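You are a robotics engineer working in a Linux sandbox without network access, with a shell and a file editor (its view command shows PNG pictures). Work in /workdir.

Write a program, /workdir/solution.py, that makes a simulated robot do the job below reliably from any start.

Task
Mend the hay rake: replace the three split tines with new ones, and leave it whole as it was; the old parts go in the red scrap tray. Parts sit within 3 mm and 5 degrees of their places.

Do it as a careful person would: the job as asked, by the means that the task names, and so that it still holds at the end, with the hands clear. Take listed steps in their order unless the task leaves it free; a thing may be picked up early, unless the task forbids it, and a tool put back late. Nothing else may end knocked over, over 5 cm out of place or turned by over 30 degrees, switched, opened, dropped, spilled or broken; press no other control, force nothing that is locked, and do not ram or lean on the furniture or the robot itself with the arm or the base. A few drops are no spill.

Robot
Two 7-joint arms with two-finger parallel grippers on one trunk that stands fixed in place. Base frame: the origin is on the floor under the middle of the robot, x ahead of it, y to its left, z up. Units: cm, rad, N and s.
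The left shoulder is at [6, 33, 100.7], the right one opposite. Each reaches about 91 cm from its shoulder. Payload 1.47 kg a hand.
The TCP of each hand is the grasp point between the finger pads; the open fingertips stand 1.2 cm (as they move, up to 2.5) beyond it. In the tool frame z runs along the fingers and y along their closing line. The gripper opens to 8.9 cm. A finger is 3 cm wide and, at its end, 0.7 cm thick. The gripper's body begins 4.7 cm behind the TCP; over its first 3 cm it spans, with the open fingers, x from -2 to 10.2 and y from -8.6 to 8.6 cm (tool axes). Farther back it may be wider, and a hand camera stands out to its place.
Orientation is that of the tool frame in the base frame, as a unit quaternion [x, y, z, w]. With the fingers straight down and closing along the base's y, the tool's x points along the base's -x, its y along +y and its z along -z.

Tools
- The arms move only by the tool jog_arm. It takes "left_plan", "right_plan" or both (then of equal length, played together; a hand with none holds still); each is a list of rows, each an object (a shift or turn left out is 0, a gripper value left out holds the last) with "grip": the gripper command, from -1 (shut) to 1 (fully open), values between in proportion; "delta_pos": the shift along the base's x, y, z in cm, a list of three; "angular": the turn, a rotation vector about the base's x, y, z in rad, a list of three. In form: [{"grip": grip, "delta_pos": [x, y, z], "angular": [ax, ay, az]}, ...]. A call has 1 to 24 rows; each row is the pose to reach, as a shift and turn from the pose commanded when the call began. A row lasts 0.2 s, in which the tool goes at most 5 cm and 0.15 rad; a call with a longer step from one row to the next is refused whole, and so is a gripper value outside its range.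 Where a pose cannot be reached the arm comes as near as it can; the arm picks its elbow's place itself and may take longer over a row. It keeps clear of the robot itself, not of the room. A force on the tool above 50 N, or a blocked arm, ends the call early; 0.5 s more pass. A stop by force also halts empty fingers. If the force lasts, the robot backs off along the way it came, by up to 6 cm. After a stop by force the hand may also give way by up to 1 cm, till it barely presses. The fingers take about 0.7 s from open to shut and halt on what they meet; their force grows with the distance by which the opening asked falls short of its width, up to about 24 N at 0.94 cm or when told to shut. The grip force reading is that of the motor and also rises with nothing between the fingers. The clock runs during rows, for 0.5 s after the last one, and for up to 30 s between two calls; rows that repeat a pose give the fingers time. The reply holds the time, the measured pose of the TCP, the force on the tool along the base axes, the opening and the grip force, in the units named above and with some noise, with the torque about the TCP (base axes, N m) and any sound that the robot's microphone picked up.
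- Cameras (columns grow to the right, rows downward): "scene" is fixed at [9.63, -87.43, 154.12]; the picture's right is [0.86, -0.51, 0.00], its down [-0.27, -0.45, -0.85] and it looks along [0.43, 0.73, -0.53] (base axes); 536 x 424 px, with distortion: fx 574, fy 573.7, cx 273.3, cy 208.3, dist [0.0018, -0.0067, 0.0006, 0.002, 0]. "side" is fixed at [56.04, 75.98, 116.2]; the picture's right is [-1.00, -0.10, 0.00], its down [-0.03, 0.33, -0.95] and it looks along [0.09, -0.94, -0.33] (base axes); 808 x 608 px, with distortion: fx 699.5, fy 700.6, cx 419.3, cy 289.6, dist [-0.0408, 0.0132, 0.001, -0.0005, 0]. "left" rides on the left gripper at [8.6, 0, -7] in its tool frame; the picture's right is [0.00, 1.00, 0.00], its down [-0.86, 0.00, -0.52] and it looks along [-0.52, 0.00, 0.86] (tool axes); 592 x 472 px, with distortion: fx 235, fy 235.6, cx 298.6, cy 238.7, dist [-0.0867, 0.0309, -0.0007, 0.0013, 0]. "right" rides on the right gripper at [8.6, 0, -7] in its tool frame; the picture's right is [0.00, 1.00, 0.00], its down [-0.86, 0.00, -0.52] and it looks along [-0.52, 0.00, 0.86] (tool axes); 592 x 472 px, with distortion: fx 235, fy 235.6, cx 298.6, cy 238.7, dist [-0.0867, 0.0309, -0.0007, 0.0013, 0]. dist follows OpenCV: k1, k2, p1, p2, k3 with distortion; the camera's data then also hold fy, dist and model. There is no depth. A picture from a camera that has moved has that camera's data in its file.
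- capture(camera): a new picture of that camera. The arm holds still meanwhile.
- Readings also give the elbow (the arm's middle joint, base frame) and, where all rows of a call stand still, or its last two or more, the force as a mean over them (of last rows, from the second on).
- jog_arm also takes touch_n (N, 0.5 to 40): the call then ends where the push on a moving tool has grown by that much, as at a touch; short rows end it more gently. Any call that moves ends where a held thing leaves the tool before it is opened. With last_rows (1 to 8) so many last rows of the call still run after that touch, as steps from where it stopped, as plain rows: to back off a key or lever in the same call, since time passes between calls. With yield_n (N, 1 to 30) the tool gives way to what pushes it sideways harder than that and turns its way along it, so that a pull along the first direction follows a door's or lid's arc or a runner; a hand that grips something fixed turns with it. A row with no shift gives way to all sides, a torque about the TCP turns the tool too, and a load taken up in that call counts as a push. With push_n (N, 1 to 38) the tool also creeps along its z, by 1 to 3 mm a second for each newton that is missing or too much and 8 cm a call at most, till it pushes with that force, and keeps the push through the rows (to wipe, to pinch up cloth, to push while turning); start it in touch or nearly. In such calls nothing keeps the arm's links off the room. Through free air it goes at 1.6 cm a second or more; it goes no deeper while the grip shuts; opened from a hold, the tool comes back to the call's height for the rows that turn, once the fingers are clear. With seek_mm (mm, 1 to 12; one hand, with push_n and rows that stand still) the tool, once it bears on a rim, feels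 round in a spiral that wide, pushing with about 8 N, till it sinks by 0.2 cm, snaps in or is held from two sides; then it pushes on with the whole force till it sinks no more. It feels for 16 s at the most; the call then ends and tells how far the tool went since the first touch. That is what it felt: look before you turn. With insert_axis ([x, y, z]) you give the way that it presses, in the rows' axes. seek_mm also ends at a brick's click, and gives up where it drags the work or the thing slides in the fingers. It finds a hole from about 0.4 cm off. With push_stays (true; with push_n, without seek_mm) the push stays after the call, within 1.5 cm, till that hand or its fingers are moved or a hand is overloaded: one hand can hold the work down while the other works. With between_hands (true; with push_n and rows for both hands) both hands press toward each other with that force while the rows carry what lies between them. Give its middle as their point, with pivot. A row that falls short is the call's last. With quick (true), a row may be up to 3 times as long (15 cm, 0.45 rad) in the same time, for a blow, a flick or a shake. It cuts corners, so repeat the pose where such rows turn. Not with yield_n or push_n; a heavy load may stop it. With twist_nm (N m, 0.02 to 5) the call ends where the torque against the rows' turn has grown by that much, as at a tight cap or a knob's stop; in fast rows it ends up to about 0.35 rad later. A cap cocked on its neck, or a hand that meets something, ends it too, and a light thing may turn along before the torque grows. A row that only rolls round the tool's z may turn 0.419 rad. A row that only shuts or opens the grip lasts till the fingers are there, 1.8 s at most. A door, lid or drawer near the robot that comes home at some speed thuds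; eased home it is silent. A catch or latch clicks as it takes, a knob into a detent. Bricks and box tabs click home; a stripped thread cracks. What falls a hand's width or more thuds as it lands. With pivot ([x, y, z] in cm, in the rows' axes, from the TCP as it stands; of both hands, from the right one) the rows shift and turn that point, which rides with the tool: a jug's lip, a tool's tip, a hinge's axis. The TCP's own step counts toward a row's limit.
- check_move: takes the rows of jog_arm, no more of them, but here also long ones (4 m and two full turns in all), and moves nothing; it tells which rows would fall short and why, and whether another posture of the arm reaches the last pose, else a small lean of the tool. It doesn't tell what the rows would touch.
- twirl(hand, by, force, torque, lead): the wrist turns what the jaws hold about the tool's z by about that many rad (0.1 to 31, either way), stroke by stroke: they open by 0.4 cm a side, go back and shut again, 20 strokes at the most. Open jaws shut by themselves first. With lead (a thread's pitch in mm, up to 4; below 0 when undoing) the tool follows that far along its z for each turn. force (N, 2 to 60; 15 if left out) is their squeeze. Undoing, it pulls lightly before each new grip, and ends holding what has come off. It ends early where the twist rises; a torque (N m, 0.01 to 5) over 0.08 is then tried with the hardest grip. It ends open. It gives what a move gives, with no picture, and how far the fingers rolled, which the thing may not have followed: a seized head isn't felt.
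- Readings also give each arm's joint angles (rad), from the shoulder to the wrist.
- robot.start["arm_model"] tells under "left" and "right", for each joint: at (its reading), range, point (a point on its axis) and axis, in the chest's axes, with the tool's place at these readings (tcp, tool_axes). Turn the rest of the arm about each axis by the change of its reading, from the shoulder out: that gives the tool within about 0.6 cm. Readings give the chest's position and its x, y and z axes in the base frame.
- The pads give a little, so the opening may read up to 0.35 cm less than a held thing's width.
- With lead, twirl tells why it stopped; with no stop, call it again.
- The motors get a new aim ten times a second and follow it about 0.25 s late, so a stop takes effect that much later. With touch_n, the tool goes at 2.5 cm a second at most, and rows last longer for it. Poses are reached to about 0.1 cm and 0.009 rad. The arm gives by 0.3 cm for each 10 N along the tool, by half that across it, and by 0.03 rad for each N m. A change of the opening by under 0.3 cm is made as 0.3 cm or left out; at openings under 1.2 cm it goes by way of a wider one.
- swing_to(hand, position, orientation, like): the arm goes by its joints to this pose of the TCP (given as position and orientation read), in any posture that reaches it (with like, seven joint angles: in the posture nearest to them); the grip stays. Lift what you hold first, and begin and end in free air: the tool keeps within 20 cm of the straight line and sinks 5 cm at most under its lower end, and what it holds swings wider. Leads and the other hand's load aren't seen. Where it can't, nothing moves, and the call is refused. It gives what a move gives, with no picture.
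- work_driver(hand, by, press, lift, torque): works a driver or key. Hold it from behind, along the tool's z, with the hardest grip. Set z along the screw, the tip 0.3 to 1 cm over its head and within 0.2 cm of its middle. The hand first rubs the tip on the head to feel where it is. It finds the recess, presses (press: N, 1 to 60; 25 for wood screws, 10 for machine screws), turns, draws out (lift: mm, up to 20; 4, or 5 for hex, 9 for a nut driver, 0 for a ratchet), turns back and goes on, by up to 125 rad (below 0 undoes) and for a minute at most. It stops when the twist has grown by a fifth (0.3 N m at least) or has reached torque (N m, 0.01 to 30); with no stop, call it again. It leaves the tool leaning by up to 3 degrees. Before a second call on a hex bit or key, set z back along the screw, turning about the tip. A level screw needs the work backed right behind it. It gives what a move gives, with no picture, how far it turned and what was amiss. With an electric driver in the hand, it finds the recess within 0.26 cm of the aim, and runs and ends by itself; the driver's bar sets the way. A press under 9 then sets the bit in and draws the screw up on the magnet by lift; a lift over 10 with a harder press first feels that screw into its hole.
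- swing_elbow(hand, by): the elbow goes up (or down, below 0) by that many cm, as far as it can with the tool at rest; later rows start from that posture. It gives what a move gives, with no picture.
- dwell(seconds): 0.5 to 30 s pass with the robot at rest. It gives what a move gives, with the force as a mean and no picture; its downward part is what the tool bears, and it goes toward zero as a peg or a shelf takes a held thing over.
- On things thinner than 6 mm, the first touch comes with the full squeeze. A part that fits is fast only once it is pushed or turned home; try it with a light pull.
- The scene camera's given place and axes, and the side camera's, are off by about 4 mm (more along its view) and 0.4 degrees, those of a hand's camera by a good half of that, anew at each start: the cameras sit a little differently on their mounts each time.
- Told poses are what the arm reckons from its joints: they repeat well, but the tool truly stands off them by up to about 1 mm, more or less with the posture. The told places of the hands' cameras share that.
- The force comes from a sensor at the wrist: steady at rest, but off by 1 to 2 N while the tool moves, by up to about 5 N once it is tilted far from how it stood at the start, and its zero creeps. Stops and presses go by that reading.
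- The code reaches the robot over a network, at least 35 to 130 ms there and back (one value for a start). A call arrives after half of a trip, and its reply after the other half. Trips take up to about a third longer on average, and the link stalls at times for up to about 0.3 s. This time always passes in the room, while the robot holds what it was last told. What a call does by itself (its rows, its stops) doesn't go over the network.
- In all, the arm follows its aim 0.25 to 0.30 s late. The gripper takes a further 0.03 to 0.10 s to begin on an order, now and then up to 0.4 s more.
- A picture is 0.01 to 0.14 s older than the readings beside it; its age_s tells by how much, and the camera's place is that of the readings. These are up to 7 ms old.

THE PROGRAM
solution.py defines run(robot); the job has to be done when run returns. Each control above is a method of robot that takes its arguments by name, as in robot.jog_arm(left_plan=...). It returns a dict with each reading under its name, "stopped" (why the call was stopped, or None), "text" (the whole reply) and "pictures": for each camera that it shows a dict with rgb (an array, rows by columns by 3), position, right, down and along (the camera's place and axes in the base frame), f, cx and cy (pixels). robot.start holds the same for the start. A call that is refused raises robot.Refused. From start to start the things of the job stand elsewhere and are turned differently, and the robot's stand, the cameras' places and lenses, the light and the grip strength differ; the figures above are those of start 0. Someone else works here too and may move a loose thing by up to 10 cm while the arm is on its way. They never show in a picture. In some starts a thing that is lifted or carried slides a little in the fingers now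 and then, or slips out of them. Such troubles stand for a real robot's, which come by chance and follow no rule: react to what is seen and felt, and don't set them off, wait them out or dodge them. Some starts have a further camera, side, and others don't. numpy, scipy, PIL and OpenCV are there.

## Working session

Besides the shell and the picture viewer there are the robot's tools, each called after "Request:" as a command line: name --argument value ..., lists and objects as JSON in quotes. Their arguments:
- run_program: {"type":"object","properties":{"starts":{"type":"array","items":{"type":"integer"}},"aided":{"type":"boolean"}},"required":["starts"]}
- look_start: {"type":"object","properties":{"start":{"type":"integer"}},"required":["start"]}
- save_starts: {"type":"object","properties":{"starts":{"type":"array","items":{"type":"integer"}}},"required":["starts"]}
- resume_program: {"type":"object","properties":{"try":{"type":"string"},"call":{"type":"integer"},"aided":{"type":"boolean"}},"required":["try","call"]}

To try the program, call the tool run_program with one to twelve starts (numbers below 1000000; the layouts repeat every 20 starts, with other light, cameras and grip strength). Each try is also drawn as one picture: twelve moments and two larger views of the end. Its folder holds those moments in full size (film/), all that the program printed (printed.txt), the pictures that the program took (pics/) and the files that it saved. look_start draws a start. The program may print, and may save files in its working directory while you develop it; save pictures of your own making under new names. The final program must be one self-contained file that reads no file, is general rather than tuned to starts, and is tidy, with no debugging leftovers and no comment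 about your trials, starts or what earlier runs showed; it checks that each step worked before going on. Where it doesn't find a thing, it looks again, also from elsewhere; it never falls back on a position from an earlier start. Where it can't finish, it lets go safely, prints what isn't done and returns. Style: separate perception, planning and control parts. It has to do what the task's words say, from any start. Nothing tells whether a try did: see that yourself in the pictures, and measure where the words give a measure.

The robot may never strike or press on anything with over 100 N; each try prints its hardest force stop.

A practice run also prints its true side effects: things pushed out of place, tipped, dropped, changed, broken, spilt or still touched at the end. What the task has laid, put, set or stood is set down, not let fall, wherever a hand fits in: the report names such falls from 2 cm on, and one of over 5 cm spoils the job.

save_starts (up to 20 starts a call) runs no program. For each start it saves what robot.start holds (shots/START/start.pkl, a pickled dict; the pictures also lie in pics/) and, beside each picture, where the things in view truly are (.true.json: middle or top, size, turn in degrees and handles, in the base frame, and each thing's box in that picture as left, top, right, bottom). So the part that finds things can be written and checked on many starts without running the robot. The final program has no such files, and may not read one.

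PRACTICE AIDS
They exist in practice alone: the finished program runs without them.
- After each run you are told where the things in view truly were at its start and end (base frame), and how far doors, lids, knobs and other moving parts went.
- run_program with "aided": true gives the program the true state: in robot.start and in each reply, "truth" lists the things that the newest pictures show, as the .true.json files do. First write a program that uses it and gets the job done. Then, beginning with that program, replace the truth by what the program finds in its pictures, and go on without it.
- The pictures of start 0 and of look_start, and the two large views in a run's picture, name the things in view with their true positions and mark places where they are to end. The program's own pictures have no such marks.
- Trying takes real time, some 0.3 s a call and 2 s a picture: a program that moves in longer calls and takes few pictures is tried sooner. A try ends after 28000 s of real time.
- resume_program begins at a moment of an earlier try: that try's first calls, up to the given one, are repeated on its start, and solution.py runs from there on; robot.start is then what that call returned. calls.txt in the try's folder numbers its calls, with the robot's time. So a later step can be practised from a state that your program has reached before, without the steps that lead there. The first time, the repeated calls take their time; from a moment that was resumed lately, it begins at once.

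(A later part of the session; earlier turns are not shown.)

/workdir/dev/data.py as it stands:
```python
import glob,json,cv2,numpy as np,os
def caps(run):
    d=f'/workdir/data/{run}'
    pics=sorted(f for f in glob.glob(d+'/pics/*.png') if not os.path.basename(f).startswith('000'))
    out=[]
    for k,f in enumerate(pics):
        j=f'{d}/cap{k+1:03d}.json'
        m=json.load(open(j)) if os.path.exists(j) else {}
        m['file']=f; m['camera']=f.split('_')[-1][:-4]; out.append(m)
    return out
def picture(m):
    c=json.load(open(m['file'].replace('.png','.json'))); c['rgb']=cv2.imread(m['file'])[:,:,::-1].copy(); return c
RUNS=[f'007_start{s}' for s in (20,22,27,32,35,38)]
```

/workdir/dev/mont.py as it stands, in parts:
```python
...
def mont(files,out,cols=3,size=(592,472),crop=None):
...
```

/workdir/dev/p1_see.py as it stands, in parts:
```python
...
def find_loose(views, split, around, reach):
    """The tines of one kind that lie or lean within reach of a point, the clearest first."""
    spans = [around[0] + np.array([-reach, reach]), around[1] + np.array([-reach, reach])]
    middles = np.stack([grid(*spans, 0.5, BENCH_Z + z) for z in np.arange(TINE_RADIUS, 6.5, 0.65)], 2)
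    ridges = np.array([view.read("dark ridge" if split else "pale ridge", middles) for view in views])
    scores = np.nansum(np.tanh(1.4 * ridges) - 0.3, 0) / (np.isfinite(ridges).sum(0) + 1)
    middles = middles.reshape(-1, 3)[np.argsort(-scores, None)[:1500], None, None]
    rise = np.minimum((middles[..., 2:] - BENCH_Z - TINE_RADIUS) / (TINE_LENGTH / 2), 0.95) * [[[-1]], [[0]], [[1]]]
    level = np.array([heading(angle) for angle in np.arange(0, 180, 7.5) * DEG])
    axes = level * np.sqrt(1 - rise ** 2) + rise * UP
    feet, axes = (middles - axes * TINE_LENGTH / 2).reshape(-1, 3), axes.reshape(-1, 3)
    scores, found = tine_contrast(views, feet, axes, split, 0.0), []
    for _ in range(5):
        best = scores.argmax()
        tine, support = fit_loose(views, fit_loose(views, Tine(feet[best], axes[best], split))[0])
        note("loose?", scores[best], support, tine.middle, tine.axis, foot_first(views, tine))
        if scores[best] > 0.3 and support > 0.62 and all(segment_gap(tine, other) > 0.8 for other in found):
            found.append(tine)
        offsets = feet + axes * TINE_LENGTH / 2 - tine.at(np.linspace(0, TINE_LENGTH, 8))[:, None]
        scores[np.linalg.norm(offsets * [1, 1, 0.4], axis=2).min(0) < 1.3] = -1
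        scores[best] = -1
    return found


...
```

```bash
        arm.jog([{"delta_pos": [0, 0, 0.11 * row], "angular": [0, 0, twist * math.sin(row * math.pi / 6)]}
                 for row in range(1, 13)], pivot=at_height(near.seat(index).foot - pose.point, 0).tolist())
        if not self.station.heard("pop") and rest[2] - arm.force()[2] > 5:
            self.held = None
            raise Trouble("the split tine sits too tight")
        self.seats[index] = "nothing"
        arm.go(arm.pose.shifted(3.2 * UP), step=0.5)
        if find_hole([self.view()], near.seat(index).foot) is None and not self.station.heard("pop"):
            self.seats[index], self.held = "split", None
            raise Trouble("the split tine stayed in its hole")

    def set_down(self, pose):
        """Lowers the hand till it touches, about at that pose, and lets the tine go there."""
        arm = self.arm
        arm.follow([pose.shifted(-0.8 * UP)], step=0.2, touch_n=3)
        if arm.holds and arm.pose.point[2] - pose.point[2] > 0.8:
            raise Trouble("the hand met something before it was down")
        arm.set_opening(RELEASE_OPENING)
        tine, self.held = arm.pose.to_base(self.held), None
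        return tine

    def discard(self):
        """Lays the split tine in the hand flat in the tray."""
        arm = self.arm
        for _ in range(TRIES):
            plan = lambda: cheapest(plan_lay(arm, self.tray, self.held, self.scrap, self.obstacles()), "reach the tray")
            pose = plan()
            arm.travel(pose.shifted(15 * UP), then=[pose])
            if not self.check_tray(self.check_held()):
                continue
            pose = plan()
            arm.travel(pose.shifted(15 * UP), then=[pose], height=pose.point[2] + 17)
            arm.go(pose.shifted(3 * UP), step=1, touch_n=6)
            if self.check_tray(self.view()):
                break
        else:
            raise Trouble("the tray does not stay put")
        self.lost.append(self.set_down(pose))
        arm.go(arm.pose.raised_to(TRAVEL_Z))
        arm.set_opening(FULL_OPENING)
        before = len(self.scrap)
        self.scrap = tray_contents(self.past_rake([arm.view()]), self.tray)
        note("scrap", before, len(self.scrap))
        if len(self.scrap) - before > 0.4 * TINE_CELLS:
            self.lost.pop()
            self.scrapped += 1

    def take_spare(self, index):
        """Lifts a new tine out of the block, in a grip that suits the hole of that number."""
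        def plan(arm):
            return [(cost, (spare, *grip)) for spare in self.spares
                    for cost, grip in plan_pick(arm, spare, self.rake.seat(index), self.obstacles(tine=spare),
                                                self.obstacles(tine=spare))]

        for stations in SURVEYS:
            if not self.spares:
                self.note_spares(find_spares(self.past_rake(self.look_across(stations))))
        arm, (spare, azimuth, tilt) = self.choose(plan, "left", "get a new tine")
        arm.set_opening(GRIP_OPENING)
        arm.travel(pick_pose(spare, azimuth, tilt).shifted(14 * UP), then=[pick_pose(spare, azimuth, tilt)])
        for rise in (8, 0):
            self.note_spares(find_spares(self.past_rake([arm.view()])))
            same = [other for other in self.spares if np.linalg.norm(other.foot - spare.foot) < 1.5]
            if not same:
                raise Trouble("the new tine is not where it was")
            spare = same[0]
            pose = pick_pose(spare, azimuth, tilt)
            if clearance([pose], GRIP_OPENING, self.obstacles(tine=spare)) < 0:
                raise Trouble("there is less room round the new tine than it seemed")
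            arm.go(Pose(at_height(pose.point, arm.pose.point[2] - 1), pose.axes), pose.shifted(rise * UP),
                   step=1, touch_n=6)
        arm.settle(pose)
        self.grip(spare)
        self.spares = [other for other in self.spares if other is not spare]
        arm.go(arm.pose.shifted(4 * UP), step=0.5)
        self.check_held()

    def insert(self, index):
        """Sets the new tine in the hand into an empty hole, and lets it go there."""
        arm, seat = self.arm, self.rake.seat(index)
        azimuth = cheapest(plan_insert(arm, seat, self.held, self.obstacles()), "reach the hole")
        pose = upright_pose(self.held, seat.foot, azimuth)
        arm.travel(pose.shifted(9 * UP), then=[pose])
        views = [self.check_held()]
        arm.go(upright_pose(self.held, seat.at(5.5), azimuth))
        hole = find_hole(views + [self.view()], seat.foot)
        if hole is None:
            raise Trouble("the empty hole is not to be seen")
        self.holes[index] = at_height(hole, RAKE_FOOT)
        home = upright_pose(self.held, self.holes[index], azimuth)
        rest = arm.force()
        self.station.sounds.clear()
        for ahead, aside in PECKS:
            over = home.shifted(ahead * heading(azimuth) + aside * home.axes[:, 1] + (TENON_LENGTH + 0.9) * UP)
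            arm.go(over, step=1, touch_n=6)
            arm.settle(over)
            if self.sink(home, rest):
                break
            arm.go(arm.pose.raised_to(over.point[2]), step=0.5)
        else:
            raise Trouble("the new tine does not go into the hole")
        arm.set_opening(RELEASE_OPENING + 0.6)
        self.seats[index], self.held = "sound" if self.station.heard("snap") else "set", None
        arm.go(arm.pose.shifted(9 * UP))

    def sink(self, home, rest):
        """Lowers a held tine, giving way to the hole's wall; True once most of the tenon is in."""
        arm = self.arm
        for _ in range(6):
            arm.shift((home.point[2] - 0.6 - arm.pose.point[2]) * UP, 0.2, touch_n=5)
            proud = arm.pose.point[2] - home.point[2]
            note("proud", proud)
            if not arm.holds:
                raise Trouble("the tine is no longer in the hand")
            if proud < 0.5 or arm.reading("contact_force")[2] - rest[2] > 12 or not arm.ease(rest, np.eye(3)[:2]):
                break
        return proud < TENON_LENGTH / 2

    def press(self, index):
        """Presses a tine that stands in its hole with the shut fingertips till it snaps home."""
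        seat = Tine(self.holes.get(index, self.rake.seat(index).foot), UP)
        arm, pose = self.choose(lambda arm: plan_press(arm, seat), self.arm.hand, "press the tine")
        arm.travel(pose.shifted(6 * UP), then=[pose], height=pose.point[2] + 6)
        tine, support = fit_tine([arm.view()], seat, np.diag([0.05, 0.05, 0.5]), 0.01 * np.eye(3)[:2], TENON_LENGTH)
        note("standing", support, tine.foot - seat.foot, tine.axis)
        if support < 0.5:
            self.seats[index] = "nothing"
            self.lost.append(seat)
            raise Trouble("the new tine does not stand in its hole")
        pose = Pose(at_height(tine.at(TINE_LENGTH), pose.point[2]), pose.axes)
        arm.set_opening(0)
        arm.settle(pose.shifted(2.5 * UP))
        rest = arm.force()
        self.station.sounds.clear()
        arm.shift(-3 * UP, 0.15, touch_n=4)
        for _ in range(25):
            push, proud = arm.reading("contact_force")[2] - rest[2], arm.pose.point[2] - pose.point[2]
            if self.station.heard("snap") or push > 38 or proud < -0.6:
                break
            arm.jog([{"delta_pos": [0, 0, -0.2]}] * 3)
        note("pressed", push, proud, self.station.sounds)
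        arm.go(pose.shifted(6 * UP))
        if not (self.station.heard("snap") or (push > 38 and proud < 0.25)):
            raise Trouble("the new tine did not go home")
        self.seats[index] = "sound"

    # -- fallen tines

    def search(self):
        """Looks for a tine that has left the hand: near where it fell first, then farther off."""
        lost, tries = self.lost[0], self.failures["search",]
        if tries % 2:
            views = self.look_across(SURVEYS[tries // 2])
        else:
            self.choose(lambda arm: plan_looks(arm, at_height(lost.middle, BENCH_Z)), self.arm.hand, "look there")
            views = self.look_down(lost.middle)
        if not self.found_in(views, lost):
            raise Trouble("a fallen tine is not to be seen")
        self.lost.pop(0)

    def found_in(self, views, lost):
        """Notes where pictures show a fallen tine: in a hole, in the block, loose or in the tray."""
        for index in self.holes_with("nothing"):
            state = seat_state(views, self.rake, index)
            if state == ("split" if lost.split else "sound") and segment_gap(lost, self.rake.seat(index)) < 12:
                self.seats[index] = "split" if lost.split else "set"
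                return True
        views = self.past_rake(views)
        self.tray = fit_tray(views, self.tray) or self.tray
        if not lost.split:
            spares = find_spares(views)
            if len(spares) + len(self.loose) >= len(self.holes_with("nothing")):
                self.note_spares(spares)
                return True
            for spare in spares:
                views = [view.without(tine_balls(spare)) for view in views]
        for tine in find_loose(views, lost.split, lost.middle, 30):
            if not (tine.split and self.in_tray(tine.at([0.5, TINE_LENGTH - 0.5]))):
                self.loose.append(tine)
                return True
        scrap = tray_contents(views, self.tray)
        note("scrap", len(self.scrap), len(scrap))
        if lost.split and len(scrap) > (0.8 * self.scrapped + 0.5) * TINE_CELLS:
            self.scrap, self.scrapped = scrap, self.scrapped + 1
            return True
        return False

    def gather(self):
        """Picks a fallen tine up; a new one, if it can be, so that it can be stood upright."""
        tine = self.loose[0]
        floor = TRAY_FLOOR if self.in_tray(tine.middle) else BENCH_Z
        obstacles = self.obstacles(tine=tine)

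        def plan(arm):
            direct = [] if tine.split else plan_gather(arm, tine, floor, UPRIGHT_SLANTS, obstacles)
            return direct + [(cost + (0 if tine.split else 5), grip)
                             for cost, grip in plan_gather(arm, tine, floor, OTHER_SLANTS, obstacles)]

        self.loose, self.lost = self.loose[1:], [tine] + self.lost
        arm, grip = self.choose(plan, "right" if tine.split else self.arm.hand, "grip the fallen tine")
        note("grip", arm.hand, grip)
        pose, _ = gather_pose(tine, floor, *grip)
        arm.set_opening(FULL_OPENING)
        arm.travel(pose.raised_to(TRAVEL_Z), then=[pose])
        views = [arm.view()]
        arm.set_opening(grip[-1])
        arm.go(pose.shifted(7 * UP), step=1.5, touch_n=6)
        views = self.past_rake(views + [arm.view()])
        seen, support = fit_loose(views, tine)
        note("close", support, seen.middle - tine.middle, seen.axis @ tine.axis, foot_first(views, seen))
        if tine.split and seen.axis @ tine.axis < 0:
            seen = seen.reversed()
        if support < 0.5:
            raise Trouble("the fallen tine is not where it seemed")
        if seen.axis @ tine.axis < 0:
            self.loose, self.lost = [seen] + self.loose, self.lost[1:]
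            raise Trouble("the fallen tine lies the other way round")
        pose, depth = gather_pose(seen, floor, *grip)
        arm.go(pose.shifted(6 * UP), pose.shifted(2 * UP), step=1, touch_n=5)
        arm.settle(pose.shifted(2 * UP))
        if arm.follow([pose.shifted(-0.5 * UP * (depth < 1))], step=0.12, touch_n=2.5):
            arm.shift(0.15 * UP)
        note("gather height", arm.pose.point - pose.point)
        self.grip(seen)
        self.lost.pop(0)
        arm.go(arm.pose.shifted(3 * UP), step=0.5)
        arm.go(arm.pose.raised_to(TRAVEL_Z))
        self.check_held()

    def turn_over(self):
        """Lays down a new tine that cannot be stood up in its grip, to take it again."""
        pose = cheapest(plan_turn_over(self.arm, self.rake, self.held, self.obstacles()), "lay the tine down")
        self.arm.travel(pose.shifted(14 * UP), then=[pose])
        self.arm.go(pose.shifted(2 * UP), step=1, touch_n=6)
        self.lost.append(self.set_down(pose))

    # -- the order of things

    def check(self):
        """Looks the finished work over, and notes what is amiss."""
        views = self.look_across(SURVEYS[0])
        self.seats = [seat_state(views, self.rake, index) for index in range(RAKE_TINES)]
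        self.checked = True

    def next_step(self):
        """The step that is due, as (name, arguments...); None if nothing more can be done."""
        empty = self.holes_with("nothing")[::-1]
        if self.held and self.held.split:
            due = [("discard",)]
        elif self.held and -15 * DEG < slant_of(self.held) < 58 * DEG:
            due = [("insert", index) for index in empty]
        elif self.held:
            due = [("turn_over",)]
        else:
            due = [("press", index) for index in self.holes_with("set")]
            due += [("gather",)] * len(self.loose) + [("search",)] * len(self.lost)
            due += [("pull", index) for index in self.holes_with("split")]
            due += [("take_spare", index) for index in empty] + [("check",)] * (not self.checked)
        return next((step for step in due if self.failures[step] < TRIES), None)

    def come_free(self):
        """After a step has gone wrong: notes a tine that has fallen, and lifts the hand clear."""
        arm = self.arm
        if self.held and not arm.holds:
            self.lost.insert(0, arm.pose.to_base(self.held))
            self.held = None
        if not self.held:
            arm.set_opening(max(arm.opening, RELEASE_OPENING))
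        arm.follow([arm.pose.raised_to(TRAVEL_Z)], step=1.5)

    def mend(self):
        self.survey()
        for _ in range(60):
            step = self.next_step()
            note("STEP", step)
            if step is None:
                break
            try:
                getattr(self, step[0])(*step[1:])
                self.failures[step] = 0
            except Trouble as trouble:
                print(f"{step[0]}: {trouble}")
                note("TROUBLE", trouble)
                self.failures[step] += 1
                self.come_free()

    def leave(self):
        """Puts a tine that is still in the hand back where it was taken, and parks both arms."""
        if self.held:
            self.arm.travel(self.taken_at.shifted(4 * UP), then=[self.taken_at])
            self.arm.follow([self.taken_at], step=0.2, touch_n=4)
            self.arm.set_opening(RELEASE_OPENING)
        for arm in self.arms.values():
            arm.park()

    def undone(self):
        left = [f"hole {index + 1} holds {'a loose tine' if state == 'set' else state}"
                for index, state in enumerate(self.seats) if state != "sound"]
        if self.scrapped < SPLIT_TINES:
            left.append(f"only {self.scrapped} of the split tines are in the tray")
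        return left


def run(robot):
    job = Job(robot)
    for part in (job.mend, job.leave):
        try:
            part()
        except (Trouble, robot.Refused) as trouble:
            print(f"Stopped: {trouble}")
    print("Not done: " + "; ".join(job.undone()) if job.undone() else "The rake is mended.")
E
python - <<'E'
s=open('/workdir/dev/p0_head.py').read()
s=s.replace("from dataclasses","from collections import Counter\nfrom dataclasses").replace("ndimage, optimize","ndimage")
s=s.replace('''    def reversed(self):''','''    def centred(self):
        """A tine in the tool's frame, once the fingers have shut on it."""
        return Tine(self.foot * [1, 0, 1], unit(self.axis * [1, 0, 1]), self.split)

    def reversed(self):''')
s=s.replace("@dataclass\n","@dataclass(eq=False)\n")
open('/workdir/dev/p0_head.py','w').write(s)
s=open('/workdir/dev/p1_see.py').read()
s=s.replace("things[:, :3] + things[:, 3:] * (np.cos(angles) * first\n                                                + np.sin(angles) * np.cross(sight, first))","things[:, :3] + (things[:, 3:] + 0.25) * (np.cos(angles) * first\n                                                         + np.sin(angles) * np.cross(sight, first))")
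s=s.replace('''"light", "warm")
''','''"light", "warm")
TINE_CELLS = 54          # how many half-centimetre squares a lying tine covers
''',1)
open('/workdir/dev/p1_see.py','w').write(s)
E
cat > dbg.py <<'E'


# ---- development hooks
import json, time
np.set_printoptions(precision=2, suppress=True, linewidth=200)
LOG = open('log.txt', 'w')
def note(*a): print(*[round(float(x), 2) if isinstance(x, (float, np.floating)) else x for x in a], file=LOG, flush=True)
_call = Station.call
def call(st, name, **k):
    r = _call(st, name, **k); st.k = getattr(st, 'k', 0) + 1
    h = 'left' if ('left_plan' in k or k.get('hand') == 'left') else 'right'
    if name == 'check_move':
        if 'short' in r['text']: note('   check', r['text'][:200].replace('\n', ' '))
    elif name != 'capture':
        note(f"   #{st.k} {name[:3]} {h[0]} t={r['clock']} p={r[h+'_position']} F={r[h+'_contact_force']} w={r[h+'_grip_width']} g={r[h+'_grasp_force']} q={np.round(r[h+'_joint angles'],1).tolist()} {r['stopped'] or ''} {[l for l in r['text'].splitlines() if l.startswith('heard')] or ''}")
    else:
        st.n = getattr(st, 'n', 0) + 1; h = k['camera']; T = r.get('truth', [])
        extra = ''
        c = [t for t in T if t['name'].endswith(' tine')]
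        if c and 0.5 < st.readings[h+'_grip_width'] < 1.7:
            P = np.array(st.readings[h+'_position']); R = Rotation.from_quat(st.readings[h+'_orientation']).as_matrix()
            t = min(c, key=lambda t: np.linalg.norm(t['centre'] - P)); extra = f"INHAND {(t['centre']-P)@R} tilt {t['tilt']}"
        note(f'   #{st.k} cap', h, st.n, extra)
        json.dump(dict(camera=h, truth=T, readings={a: b for a, b in st.readings.items() if a.startswith(('left_', 'right_', 'clock'))}), open(f'cap{st.n:03d}.json', 'w'))
    return r
Station.call = call
E
cat > build.sh <<'E'
#!/bin/bash
# build.sh dev [extra] | final
cd /workdir/dev
if [ "$1" = final ]; then
  cat p0_head.py p1_see.py p2_plan.py p3_ctrl.py p4_job.py | grep -v '^ *note(' > ../solution.py
else
  cat p0_head.py p1_see.py p2_plan.py p3_ctrl.py p4_job.py dbg.py $2 > ../solution.py
fi
python -m py_compile ../solution.py && wc -l ../solution.py; rm -rf ../__pycache__
E
chmod +x build.sh; ./build.sh dev
cat >> lib.py <<'E'
NOTES=[]; VERB=[False]
def note(*a):
    NOTES.append(a)
    if VERB[0]: print('   ',*[round(float(x), 2) if isinstance(x, (float, np.floating)) else x for x in a])
E
cat > t6.py <<'E'
from lib import *
for run in RUNS:
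    C=caps(run); T=C[0]['truth']+C[1]['truth']+C[2]['truth']; tr=true_rake(T)
    err={h:find_mount_error([mk(m) for m in C[:4] if m['camera']==h]) for h in HANDS}
    V=[mk(m,err) for m in C[:4]]; r=find_rake(V)
    for vs in (V,[mk(C[i],err) for i in (16,17)],[mk(C[i],err) for i in (27,29)]):
        NOTES.clear(); st=[seat_state(vs,r,i)[:2] for i in range(9)]; print(run,*st,np.array([n[2] for n in NOTES]))
    o=''
    for i in (6,7,26,27,35,43):
        v=mk(C[i],err); t=min([t for t in C[i]['truth'] if t['name'].endswith(' tine')],key=lambda t:np.linalg.norm(t['centre']-v.pose.point))
        ax=UP if t['tilt']<20 else unit(at_height(-v.pose.axes[:,2],0))
        true=v.pose.to_tool(Tine(np.array(t['centre'])-5.5*ax,ax,'split' in t['name'])); o+=' |'
        for sl in (0,1.1):
            h=find_held(v,Tine(true.at(sl),true.axis)); o+=f" {np.linalg.norm(h.foot-true.foot) if h else -1:.2f}/{NOTES[-1][1]:.2f}"
    print(o)
C=caps('006_start1'); V=[mk(m) for m in C[:3]]; e=find_mount_error(V); V=[mk(m,{'left':e}) for m in C[:3]]
VERB[0]=True
r=find_rake(V); W=[v.without(rake_balls(r,set(range(9))-{2})) for v in V]
t=time.time(); print(find_loose(W,False,np.array([56,14,0]),30),time.time()-t)
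E
python t6.py
```

```text
1601 ../solution.py
007_start20 so so sp sp so so so sp so [0.96 0.93 0.82 0.81 0.96 0.96 0.92 0.93 0.92]
007_start20 no no no no so so so sp so [0.   0.   0.   0.28 0.94 0.94 0.88 0.9  0.93]
007_start20 no no no no so so so so so [0.   0.   0.   0.   0.9  0.96 0.95 0.58 0.95]
 | 0.05/0.59 0.27/0.55 | 0.08/0.59 0.09/0.59 | 0.13/0.86 0.16/0.86 | 0.11/0.82 0.14/0.82 | 0.19/0.86 0.20/0.86 | 0.16/0.86 0.17/0.86
007_start22 so so sp sp so so so sp so [0.96 0.92 0.95 0.89 0.96 0.96 0.94 0.9  0.89]
007_start22 no no no no so so so sp so [0.   0.   0.   0.32 0.96 0.92 0.94 0.92 0.92]
007_start22 no no no no so so so no so [0.   0.   0.   0.5  0.94 0.95 0.96 0.54 0.8 ]
 | 0.16/0.85 0.18/0.85 | 0.07/0.70 0.08/0.65 | 0.11/0.72 0.37/0.72 | 0.09/0.85 0.29/0.83 | 0.04/0.83 0.36/0.83 | 0.13/0.83 0.31/0.83
007_start27 so so sp sp so so so sp so [0.93 0.92 0.86 0.9  0.98 0.94 0.95 0.87 0.92]
007_start27 no no no no so so so sp so [0.   0.   0.   0.37 0.95 0.92 0.94 0.85 0.81]
007_start27 no no no no so so so no so [0.   0.   0.   0.5  0.9  0.92 0.81 0.47 0.66]
 | 0.10/0.85 0.11/0.85 | 0.14/0.77 0.14/0.82 | 0.14/0.71 0.27/0.75 | 0.22/0.82 0.28/0.75 | 0.38/0.79 0.27/0.75 | 0.15/0.86 0.27/0.83
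007_start32 so so sp sp so so so sp so [0.94 0.9  0.89 0.87 0.97 0.96 0.93 0.91 0.93]
007_start32 no no no no so so so sp so [0.   0.   0.   0.32 0.96 0.96 0.91 0.96 0.91]
007_start32 no no no no so so so so so [0.   0.   0.   0.41 0.96 0.94 0.95 0.56 0.86]
 | 0.07/0.85 0.08/0.85 | 0.10/0.85 0.10/0.85 | 0.09/0.83 0.09/0.83 | 0.10/0.83 0.28/0.83 | 0.20/0.83 0.26/0.78 | 0.15/0.83 0.26/0.83
007_start35 so so sp sp so so so sp so [0.92 0.89 0.84 0.86 0.96 0.96 0.93 0.92 0.92]
007_start35 no no no no so so so sp so [0.   0.   0.   0.   0.95 0.94 0.94 0.89 0.8 ]
007_start35 no no no no so so so so so [0.   0.   0.   0.53 0.94 0.96 0.96 0.67 0.88]
 | 0.18/0.77 0.18/0.77 | 0.22/0.55 0.22/0.55 | 0.10/0.86 0.40/0.86 | 0.06/0.79 0.46/0.86 | 0.02/0.90 0.32/0.90 | 0.09/0.89 0.43/0.89
007_start38 so so sp sp so so so sp so [0.94 0.89 0.87 0.87 0.93 0.91 0.82 0.87 0.91]
007_start38 no no no no so so so sp so [0.   0.   0.49 0.29 0.96 0.96 0.93 0.9  0.96]
007_start38 no no no no so so so no so [0.   0.   0.   0.47 0.86 0.87 0.77 0.47 0.64]
 | 0.13/0.86 0.13/0.86 | 0.13/0.81 0.13/0.81 | 0.12/0.72 0.27/0.78 | 0.13/0.78 0.27/0.83 | 0.06/0.83 0.30/0.83 | 0.15/0.85 0.30/0.83
    rake 0.47 0.79 Rake(middle=array([51.38,  9.02,  0.  ]), angle=np.float64(1.4700273993205826))
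    loose? 0.88 0.98 [57.89 15.46 74.83] [-0.45 -0.89  0.  ] 0.74
    loose? 0.76 0.67 [ 61.49 -15.33  78.5 ] [-0.3   0.65  0.69] 0.34
    loose? 0.71 0.89 [ 58.45 -15.24  79.28] [ 0.37 -0.34 -0.86] 0.36
    loose? 0.69 0.58 [55.84 12.99 79.58] [-0.05 -0.42 -0.91] 0.42
    loose? 0.6 0.83 [57.82 15.58 75.45] [-0.47 -0.87  0.16] 0.76
[Tine(foot=array([60.36, 20.38, 74.82]), axis=array([-0.45, -0.89,  0.  ]), split=False), Tine(foot=array([ 63.16, -18.93,  74.7 ]), axis=array([-0.3 ,  0.65,  0.69]), split=False), Tine(foot=array([ 56.39, -13.37,  84.03]), axis=array([ 0.37, -0.34, -0.86]), split=False)] 1.324019193649292
```

```bash
cd /workdir/dev; wc -l p?_*.py dbg.py; grep -h '^def \|^class ' p?_*.py | sed 's/(.*//' | sort | uniq -d; sed -i 's/scores\[best\] > 0.3 and support > 0.62/scores[best] > 0.4 and support > 0.7/' p1_see.py; ./build.sh dev; python -m pyflakes ../solution.py 2>&1 | head
```

```text
  235 p0_head.py
  412 p1_see.py
  291 p2_plan.py
  163 p3_ctrl.py
  474 p4_job.py
   26 dbg.py
 1601 total
1601 ../solution.py
python3.13: No module named pyflakes
```

Request:
run_program --starts '[0,1,22]' --aided true

```text
start 0: the program ran to its end; ended at 227 s after 139 calls; force stops 0; side effects: none; picture: runs/008_start0/film.png
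truly, at the start (base frame, cm): ash tine middle [62.9, 19.7, 82.5], turned -94.0 degrees; ash tine middle [79.2, 21.6, 80.3], turned -78.0 degrees; ash tine middle [62.1, 8.5, 82.5], turned -94.0 degrees; ash tine middle [61.7, 3.0, 82.5], turned -94.0 degrees; ash tine middle [61.3, -2.6, 82.5], turned -94.0 degrees; ash tine middle [80.2, 16.7, 80.3], turned -78.0 degrees; ash tine middle [81.2, 11.8, 80.3], turned -78.0 degrees; ash tine middle [60.0, -19.4, 82.5], turned -94.0 degrees; ash tine middle [59.6, -25.0, 82.5], turned -94.0 degrees; split tine middle [62.5, 14.1, 82.5], turned -94.0 degrees; split tine middle [60.8, -8.2, 82.5], turned -94.0 degrees; split tine middle [60.4, -13.8, 82.5], turned -94.0 degrees; red scrap tray top [74.4, -15.6, 74.4], turned 98.0 degrees
truly, at the end (base frame, cm): ash tine middle [62.9, 19.7, 82.5], turned -94.0 degrees; ash tine middle [79.2, 21.6, 80.3], turned -78.0 degrees; ash tine middle [62.1, 8.5, 82.5], turned -94.0 degrees; ash tine middle [61.7, 3.0, 82.5], turned -94.0 degrees; ash tine middle [61.3, -2.6, 82.5], turned -94.0 degrees; ash tine middle [80.2, 16.7, 80.3], turned -78.0 degrees; ash tine middle [81.2, 11.8, 80.3], turned -78.0 degrees; ash tine middle [60.0, -19.4, 82.5], turned -94.0 degrees; ash tine middle [59.6, -25.0, 82.5], turned -94.0 degrees; split tine middle [62.5, 14.2, 82.6], turned -79.0 degrees; split tine middle [75.7, -17.6, 75.1], turned 168.0 degrees; split tine middle [73.7, -16.0, 75.1], turned 168.0 degrees; red scrap tray top [74.5, -15.6, 74.4], turned 98.0 degrees
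discard: the hand met something before it was down
discard: the hand met something before it was down
discard: the hand met something before it was down
discard: the hand met something before it was down
Not done: hole 3 holds nothing; hole 4 holds nothing; hole 8 holds nothing; only 2 of the split tines are in the tray

start 1: the program ran to its end; ended at 721 s after 521 calls; force stops 0; side effects: none; picture: runs/008_start1/film.png
truly, at the start (base frame, cm): ash tine middle [53.7, 31.3, 82.5], turned -96.0 degrees; ash tine middle [67.5, 43.1, 80.3], turned -74.0 degrees; ash tine middle [52.6, 20.2, 82.5], turned -96.0 degrees; ash tine middle [52.0, 14.6, 82.5], turned -96.0 degrees; ash tine middle [51.5, 9.0, 82.5], turned -96.0 degrees; ash tine middle [68.9, 38.3, 80.3], turned -74.0 degrees; ash tine middle [70.3, 33.5, 80.3], turned -74.0 degrees; ash tine middle [49.8, -7.7, 82.5], turned -96.0 degrees; ash tine middle [49.2, -13.2, 82.5], turned -96.0 degrees; split tine middle [53.2, 25.8, 82.5], turned -96.0 degrees; split tine middle [50.9, 3.5, 82.5], turned -96.0 degrees; split tine middle [50.4, -2.1, 82.5], turned -96.0 degrees; red scrap tray top [59.9, -22.0, 74.4], turned -96.0 degrees; tine block middle [68.9, 38.3, 75.5], turned -74.0 degrees; red scrap tray middle [59.9, -22.0, 75.5], turned -96.0 degrees
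truly, at the end (base frame, cm): ash tine middle [53.7, 31.3, 82.5], turned -96.0 degrees; ash tine middle [53.2, 25.8, 82.5], turned -103.0 degrees; ash tine middle [52.6, 20.2, 82.5], turned -96.0 degrees; ash tine middle [52.0, 14.6, 82.5], turned -96.0 degrees; ash tine middle [51.5, 9.0, 82.5], turned -96.0 degrees; ash tine middle [50.4, -2.1, 82.5], turned -86.0 degrees; ash tine middle [50.9, 3.5, 82.5], turned 62.0 degrees; ash tine middle [49.8, -7.7, 82.5], turned -96.0 degrees; ash tine middle [49.2, -13.2, 82.5], turned -96.0 degrees; split tine middle [60.0, -21.8, 75.1], turned 175.0 degrees; split tine middle [63.5, -22.2, 75.1], turned 172.0 degrees; split tine middle [57.1, -21.5, 75.1], turned 174.0 degrees; red scrap tray top [59.9, -21.9, 74.4], turned -96.0 degrees
press: the left hand did not get there (it fell short)
press: the left hand did not get there (it fell short)
press: the left hand did not get there (it fell short)
press: the left hand did not get there (it fell short)
insert: the left hand did not get there (stopped in row 11 (left hand): the held thing left the tool; the commanded pose is now the measured one)
press: the left hand did not get there (it fell short)
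press: the left hand did not get there (it fell short)
press: the left hand did not get there (it fell short)
press: the left hand did not get there (it fell short)
press: the left hand did not get there (it fell short)
press: the left hand did not get there (it fell short)
press: the left hand did not get there (it fell short)
press: the left hand did not get there (it fell short)
The rake is mended.

start 22: the program ran to its end; ended at 609 s after 451 calls; force stops 0; side effects: none; picture: runs/008_start22/film.png
truly, at the start (base frame, cm): ash tine middle [48.0, 31.7, 82.5], turned -85.0 degrees; ash tine middle [61.9, 46.4, 80.3], turned -77.0 degrees; ash tine middle [49.0, 20.5, 82.5], turned -85.0 degrees; ash tine middle [49.5, 15.0, 82.5], turned -85.0 degrees; ash tine middle [50.0, 9.4, 82.5], turned -85.0 degrees; ash tine middle [63.1, 41.5, 80.3], turned -77.0 degrees; ash tine middle [64.2, 36.7, 80.3], turned -77.0 degrees; ash tine middle [51.5, -7.4, 82.5], turned -85.0 degrees; ash tine middle [52.0, -12.9, 82.5], turned -85.0 degrees; split tine middle [48.5, 26.1, 82.5], turned -85.0 degrees; split tine middle [50.5, 3.8, 82.5], turned -85.0 degrees; split tine middle [51.0, -1.8, 82.5], turned -85.0 degrees; red scrap tray top [64.1, -19.5, 74.4], turned -85.0 degrees; red scrap tray middle [64.1, -19.5, 75.5], turned -85.0 degrees; tine block middle [63.1, 41.5, 75.5], turned -77.0 degrees
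truly, at the end (base frame, cm): ash tine middle [48.0, 31.7, 82.5], turned -85.0 degrees; ash tine middle [48.5, 26.1, 82.5], turned -90.0 degrees; ash tine middle [49.0, 20.5, 82.5], turned -85.0 degrees; ash tine middle [49.5, 15.0, 82.5], turned -85.0 degrees; ash tine middle [50.0, 9.4, 82.5], turned -85.0 degrees; ash tine middle [50.5, 3.8, 82.5], turned -89.0 degrees; ash tine middle [51.0, -1.8, 82.5], turned -78.0 degrees; ash tine middle [51.5, -7.4, 82.5], turned -85.0 degrees; ash tine middle [52.0, -12.9, 82.5], turned -85.0 degrees; split tine middle [63.8, -19.4, 75.1], turned -174.0 degrees; split tine middle [67.1, -19.1, 75.1], turned -176.0 degrees; split tine middle [61.2, -19.6, 75.1], turned -176.0 degrees; red scrap tray top [64.1, -19.5, 74.4], turned -85.0 degrees; tine block middle [63.0, 41.5, 75.5], turned -77.0 degrees
press: the left hand did not get there (it fell short)
press: the left hand did not get there (it fell short)
press: the left hand did not get there (it fell short)
press: the left hand did not get there (it fell short)
press: the left hand did not get there (it fell short)
press: the left hand did not get there (it fell short)
press: the left hand did not get there (it fell short)
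press: the left hand did not get there (it fell short)
press: the left hand did not get there (it fell short)
press: the left hand did not get there (it fell short)
press: the left hand did not get there (it fell short)
press: the left hand did not get there (it fell short)
The rake is mended.
```

```bash
cd /workdir/runs; cat > ../dev/keep.sh <<'E'
#!/bin/bash
for d in /workdir/runs/$1_*; do n=$(basename $d); mkdir -p /workdir/data/$n; cp -r $d/pics $d/cap*.json $d/log.txt /workdir/data/$n/ 2>/dev/null; done
E
chmod +x ../dev/keep.sh; ../dev/keep.sh 008; df -h /workdir | tail -1; awk '/STEP..discard/{n++} n==3' 008_start0/log.txt | cut -c1-200 | head -24; grep -n "scrap" 008_*/log.txt; echo; awk '/STEP..insert/{n++} n==1' 008_start22/log.txt | cut -c1-190 | head -42
```

```text
/dev/vda        252G  2.1G   80G   3% /
008_start0/log.txt:69:scrap 0 27
008_start0/log.txt:105:scrap 27 58
008_start1/log.txt:82:scrap 0 28
008_start1/log.txt:117:scrap 28 52
008_start1/log.txt:153:scrap 52 100
008_start22/log.txt:72:scrap 0 26
008_start22/log.txt:109:scrap 26 57
008_start22/log.txt:145:scrap 57 104
```

```bash
cd /workdir/runs; awk '/STEP...discard/{n++} n==3' 008_start0/log.txt | cut -c1-200 | head -24; echo; awk '/STEP...insert/{n++} n==1' 008_start22/log.txt | cut -c1-190 | head -32; grep -v '^   ' 008_start1/log.txt | awk '/held thing/{n=1} n' | cut -c1-150 | head -48; cd ../dev; python -c "
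from data import *; from mont import mont
C=caps('008_start0'); D=caps('008_start1')
mont([C[i]['file'] for i in (11,17,21)]+[D[i]['file'] for i in (11,17,23)],'/workdir/view/m.png',3)"
```

```text
STEP ('discard',)
plan reach the tray 5.6
   #96 jog r t=144.1 p=[72.52, -14.58, 96.66] F=[0.0, 0.2, -1.2] w=1.4 g=24.3 q=[-2.6, -0.8, 2.3, 1.3, 1.4, 1.4, -1.8]  
   #97 jog r t=145.1 p=[72.58, -14.51, 92.26] F=[0.4, 0.0, 0.1] w=1.4 g=23.6 q=[-2.5, -0.8, 2.3, 1.4, 1.4, 1.4, -1.9]  
   #98 cap right 22 INHAND [-0.09 -0.07  1.4 ] tilt 90
held 0.85 (array([ 0.08,  0.01, -0.01]), np.float64(0.5198668023983222))
tray 0.83 [0.09 0.23 0.01]
plan reach the tray 5.7
   #100 jog r t=146.7 p=[72.56, -14.48, 92.21] F=[-0.1, 0.6, -0.3] w=1.4 g=23.5 q=[-2.6, -0.8, 2.3, 1.4, 1.4, 1.4, -1.9]  
   #101 jog r t=152.2 p=[72.54, -14.29, 80.16] F=[0.4, 0.0, -0.2] w=1.4 g=23.8 q=[-2.6, -1.0, 2.4, 1.4, 1.5, 1.3, -2.0]  
   #102 cap right 23 INHAND [-0.03 -0.02  1.32] tilt 90
tray 0.9 [-0.15 -0.13 -0.  ]
   #103 jog r t=155.2 p=[72.61, -14.29, 78.49] F=[-0.2, 0.4, 0.0] w=1.4 g=23.5 q=[-2.6, -1.0, 2.4, 1.4, 1.6, 1.3, -2.1] stopped in row 11 (right hand): the force on the tool changed by as much as was 
TROUBLE the hand met something before it was down
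   #104 jog r t=158.7 p=[72.6, -14.28, 99.02] F=[0.2, 0.1, -0.2] w=1.4 g=24.0 q=[-2.6, -0.8, 2.3, 1.3, 1.4, 1.5, -1.8]  

STEP ('insert', 7)
plan reach the hole 0.1
   #122 jog l t=182.8 p=[48.48, 26.13, 93.76] F=[0.2, 0.3, 0.3] w=1.37 g=27.9 q=[-0.1, -0.1, 0.2, 2.2, 0.0, 1.0, -2.3]  
   #123 cap left 28 INHAND [ 0.03 -0.04  2.16] tilt 0
held 0.85 (array([0.  , 0.01, 0.1 ]), np.float64(-0.02853639028822073))
   #124 jog l t=183.9 p=[48.56, 26.24, 90.22] F=[0.0, 0.3, -0.4] w=1.37 g=28.1 q=[-0.1, -0.1, 0.2, 2.3, 0.0, 0.9, -2.3]  
   #125 cap left 29 INHAND [0.09 0.   2.12] tilt 0
hole 0.95 0.92 [ 0.01 -0.01  2.2 ]
   #126 jog l t=185.2 p=[48.56, 26.25, 90.25] F=[0.2, 0.4, -0.3] w=1.37 g=27.4 q=[-0.1, -0.1, 0.2, 2.3, 0.0, 0.9, -2.3]  
   #127 jog l t=186.7 p=[48.53, 26.07, 87.88] F=[0.2, 0.4, -0.1] w=1.37 g=27.5 q=[-0.1, -0.0, 0.2, 2.3, -0.0, 0.8, -2.2]  
   #128 jog l t=187.5 p=[48.46, 26.17, 87.88] F=[0.1, 0.2, -0.3] w=1.37 g=27.8 q=[-0.1, -0.0, 0.2, 2.3, -0.0, 0.8, -2.3]  
   #129 jog l t=191.8 p=[48.52, 26.19, 84.76] F=[0.2, 0.5, 0.2] w=1.37 g=27.9 q=[-0.1, 0.0, 0.2, 2.4, -0.0, 0.7, -2.2] stopped in row 18 (left hand): the force on the tool changed by as much
proud -0.04
   #130 jog l t=193.1 p=[48.53, 26.2, 84.77] F=[0.1, 0.6, 0.0] w=2.77 g=0.1 q=[-0.1, 0.0, 0.2, 2.4, -0.0, 0.7, -2.2]  
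   #131 jog l t=194.3 p=[48.46, 26.15, 93.83] F=[0.3, 0.5, -0.1] w=2.77 g=0.0 q=[-0.1, -0.1, 0.2, 2.2, 0.0, 1.0, -2.3]  
STEP ('press', 7)
plan press the tine 1.3
   #133 jog l t=196.2 p=[48.52, 26.18, 96.37] F=[0.5, 0.4, -0.1] w=2.77 g=0.1 q=[-0.0, -0.1, 0.2, 2.2, 0.0, 1.1, -2.7]  
   #134 cap left 30 
standing 0.93 [-0.02 -0.    0.29] [0. 0. 1.]
   #135 jog l t=198.1 p=[48.51, 26.18, 96.37] F=[0.2, 0.4, -0.2] w=0.0 g=23.1 q=[-0.0, -0.1, 0.2, 2.2, 0.0, 1.1, -2.7]  
   #136 jog l t=199.1 p=[48.55, 26.16, 92.96] F=[0.2, 0.6, 0.1] w=0.0 g=22.2 q=[-0.0, -0.1, 0.2, 2.2, 0.0, 1.0, -2.7]  
   #137 jog l t=200.2 p=[48.54, 26.17, 92.96] F=[0.3, 0.5, 0.0] w=0.0 g=23.5 q=[-0.0, -0.1, 0.2, 2.2, 0.0, 1.0, -2.7]  
   #138 jog l t=204.8 p=[48.56, 26.2, 90.52] F=[0.3, 0.5, 0.6] w=0.0 g=22.2 q=[-0.0, -0.0, 0.2, 2.3, 0.0, 0.9, -2.7] stopped in row 20 (left hand): the force on the tool changed by as much a
   #139 jog l t=205.9 p=[48.57, 26.15, 90.52] F=[0.3, 0.5, 3.5] w=0.0 g=22.5 q=[-0.0, -0.0, 0.2, 2.3, 0.0, 0.9, -2.7]  
   #140 jog l t=207.1 p=[48.62, 26.17, 90.5] F=[0.0, 0.6, 6.4] w=0.0 g=22.2 q=[-0.0, -0.0, 0.2, 2.3, 0.0, 0.9, -2.7]  
   #141 jog l t=208.3 p=[48.74, 26.1, 90.5] F=[0.0, 0.6, 9.3] w=0.0 g=21.8 q=[-0.0, -0.0, 0.2, 2.3, 0.0, 0.9, -2.7]  
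   #142 jog l t=209.5 p=[48.75, 26.14, 90.49] F=[0.2, 0.6, 12.5] w=0.0 g=22.5 q=[-0.0, -0.0, 0.2, 2.3, 0.0, 0.9, -2.7]  
   #143 jog l t=210.7 p=[48.88, 26.1, 90.45] F=[0.3, 0.2, 15.3] w=0.0 g=21.9 q=[-0.0, -0.0, 0.2, 2.3, 0.0, 0.9, -2.7]  
   #144 jog l t=211.8 p=[48.9, 26.11, 90.44] F=[0.2, 0.4, 17.1] w=0.0 g=21.8 q=[-0.0, -0.0, 0.2, 2.3, 0.0, 0.9, -2.7]  
   #145 jog l t=213.0 p=[48.99, 26.07, 90.43] F=[0.1, 0.5, 19.4] w=0.0 g=22.2 q=[-0.0, -0.0, 0.2, 2.3, 0.0, 0.9, -2.7]  
   #146 jog l t=214.2 p=[48.77, 26.11, 90.37] F=[-5.5, 1.6, 24.4] w=0.0 g=22.0 q=[-0.0, -0.0, 0.2, 2.3, 0.0, 0.9, -2.7]  ['heard: snap']
TROUBLE the left hand did not get there (stopped in row 11 (left hand): the held thing left the tool; the commanded pose is now the measured one)
STEP ('search',)
plan look there 0.66
plan look there 0.66
seat 2 0.33 0.26 [-0.06 -0.11  0.21]
seat 3 0.32 -0.09 [-0.2   0.05  0.14]
tray 0.75 [ 0.06  0.05 -0.01]
spare? 0.88 0.97 [68.89 38.28 74.8 ]
spare? 0.61 0.54 [ 52.5 -10.2  74.8]
spare? 0.51 0.53 [ 56.59 -17.66  74.8 ]
spare? 0.49 0.45 [ 59.47 -17.89  74.8 ]
spare? 0.46 0.51 [ 62.41 -20.31  74.8 ]
spare? 0.45 0.24 [56.05 12.63 74.8 ]
spare? 0.43 0.61 [ 52.53 -15.88  74.8 ]
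loose? 0.88 0.98 [58.87 15.89 74.7 ] [-0.56 -0.83  0.  ] 0.77
loose? 0.57 0.98 [58.87 15.91 74.8 ] [-0.56 -0.83  0.04] 0.8
loose? 0.55 0.97 [58.87 15.92 74.8 ] [-0.56 -0.82  0.05] 0.81
loose? 0.54 0.5 [59.5  17.79 78.6 ] [ 0.45  0.47 -0.76] 0.62
loose? 0.54 0.61 [58.03 14.92 76.56] [-0.4  -0.69 -0.6 ] 0.72
STEP ('gather',)
plan grip the fallen tine 6.23
grip left (np.float64(1.5707963267948966), np.float64(0.0), 4.8, 2.2)
close 0.97 [0.01 0.1  0.03] 1.0 1.03
gather height [-0.03  0.    0.07]
held 0.82 (array([ 0.11, -0.  , -0.01]), np.float64(0.06132133641721372))
STEP ('turn_over',)
plan lay the tine down 0.18
STEP ('search',)
plan look there 0.79
plan look there 0.79
seat 2 0.31 0.39 [-0.01 -0.17  0.12]
seat 3 0.3 0.3 [ 0.07 -0.01  0.08]
tray 0.83 [-0.54  0.05  0.02]
spare? 0.82 0.95 [68.74 38.23 74.8 ]
spare? 0.59 0.47 [50.47 29.24 74.8 ]
spare? 0.44 0.28 [49.47 27.32 74.8 ]
spare? 0.43 0.67 [ 52.85 -15.37  74.8 ]
loose? 0.89 0.98 [38.54  3.21 74.71] [-0.58 -0.81  0.01] 0.37
loose? 0.86 0.98 [38.46  3.26 74.86] [-0.6  -0.8   0.04] 0.38
loose? 0.81 0.98 [38.49  3.23 74.8 ] [-0.59 -0.8   0.02] 0.38
loose? 0.81 0.98 [38.49  3.23 74.79] [-0.59 -0.81  0.02] 0.37
loose? 0.78 0.98 [38.47  3.25 74.83] [-0.6  -0.8   0.03] 0.38
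STEP ('gather',)
plan grip the fallen tine 0.65
grip left (0.9075712110370514, np.float64(0.0), 5.8, 3.0)
close 0.96 [0.11 0.11 0.1 ] 1.0 0.99
gather height [-0.01  0.01  0.03]
held 0.8 (array([-0.01,  0.  , -0.05]), np.float64(0.3454828967002234))
```

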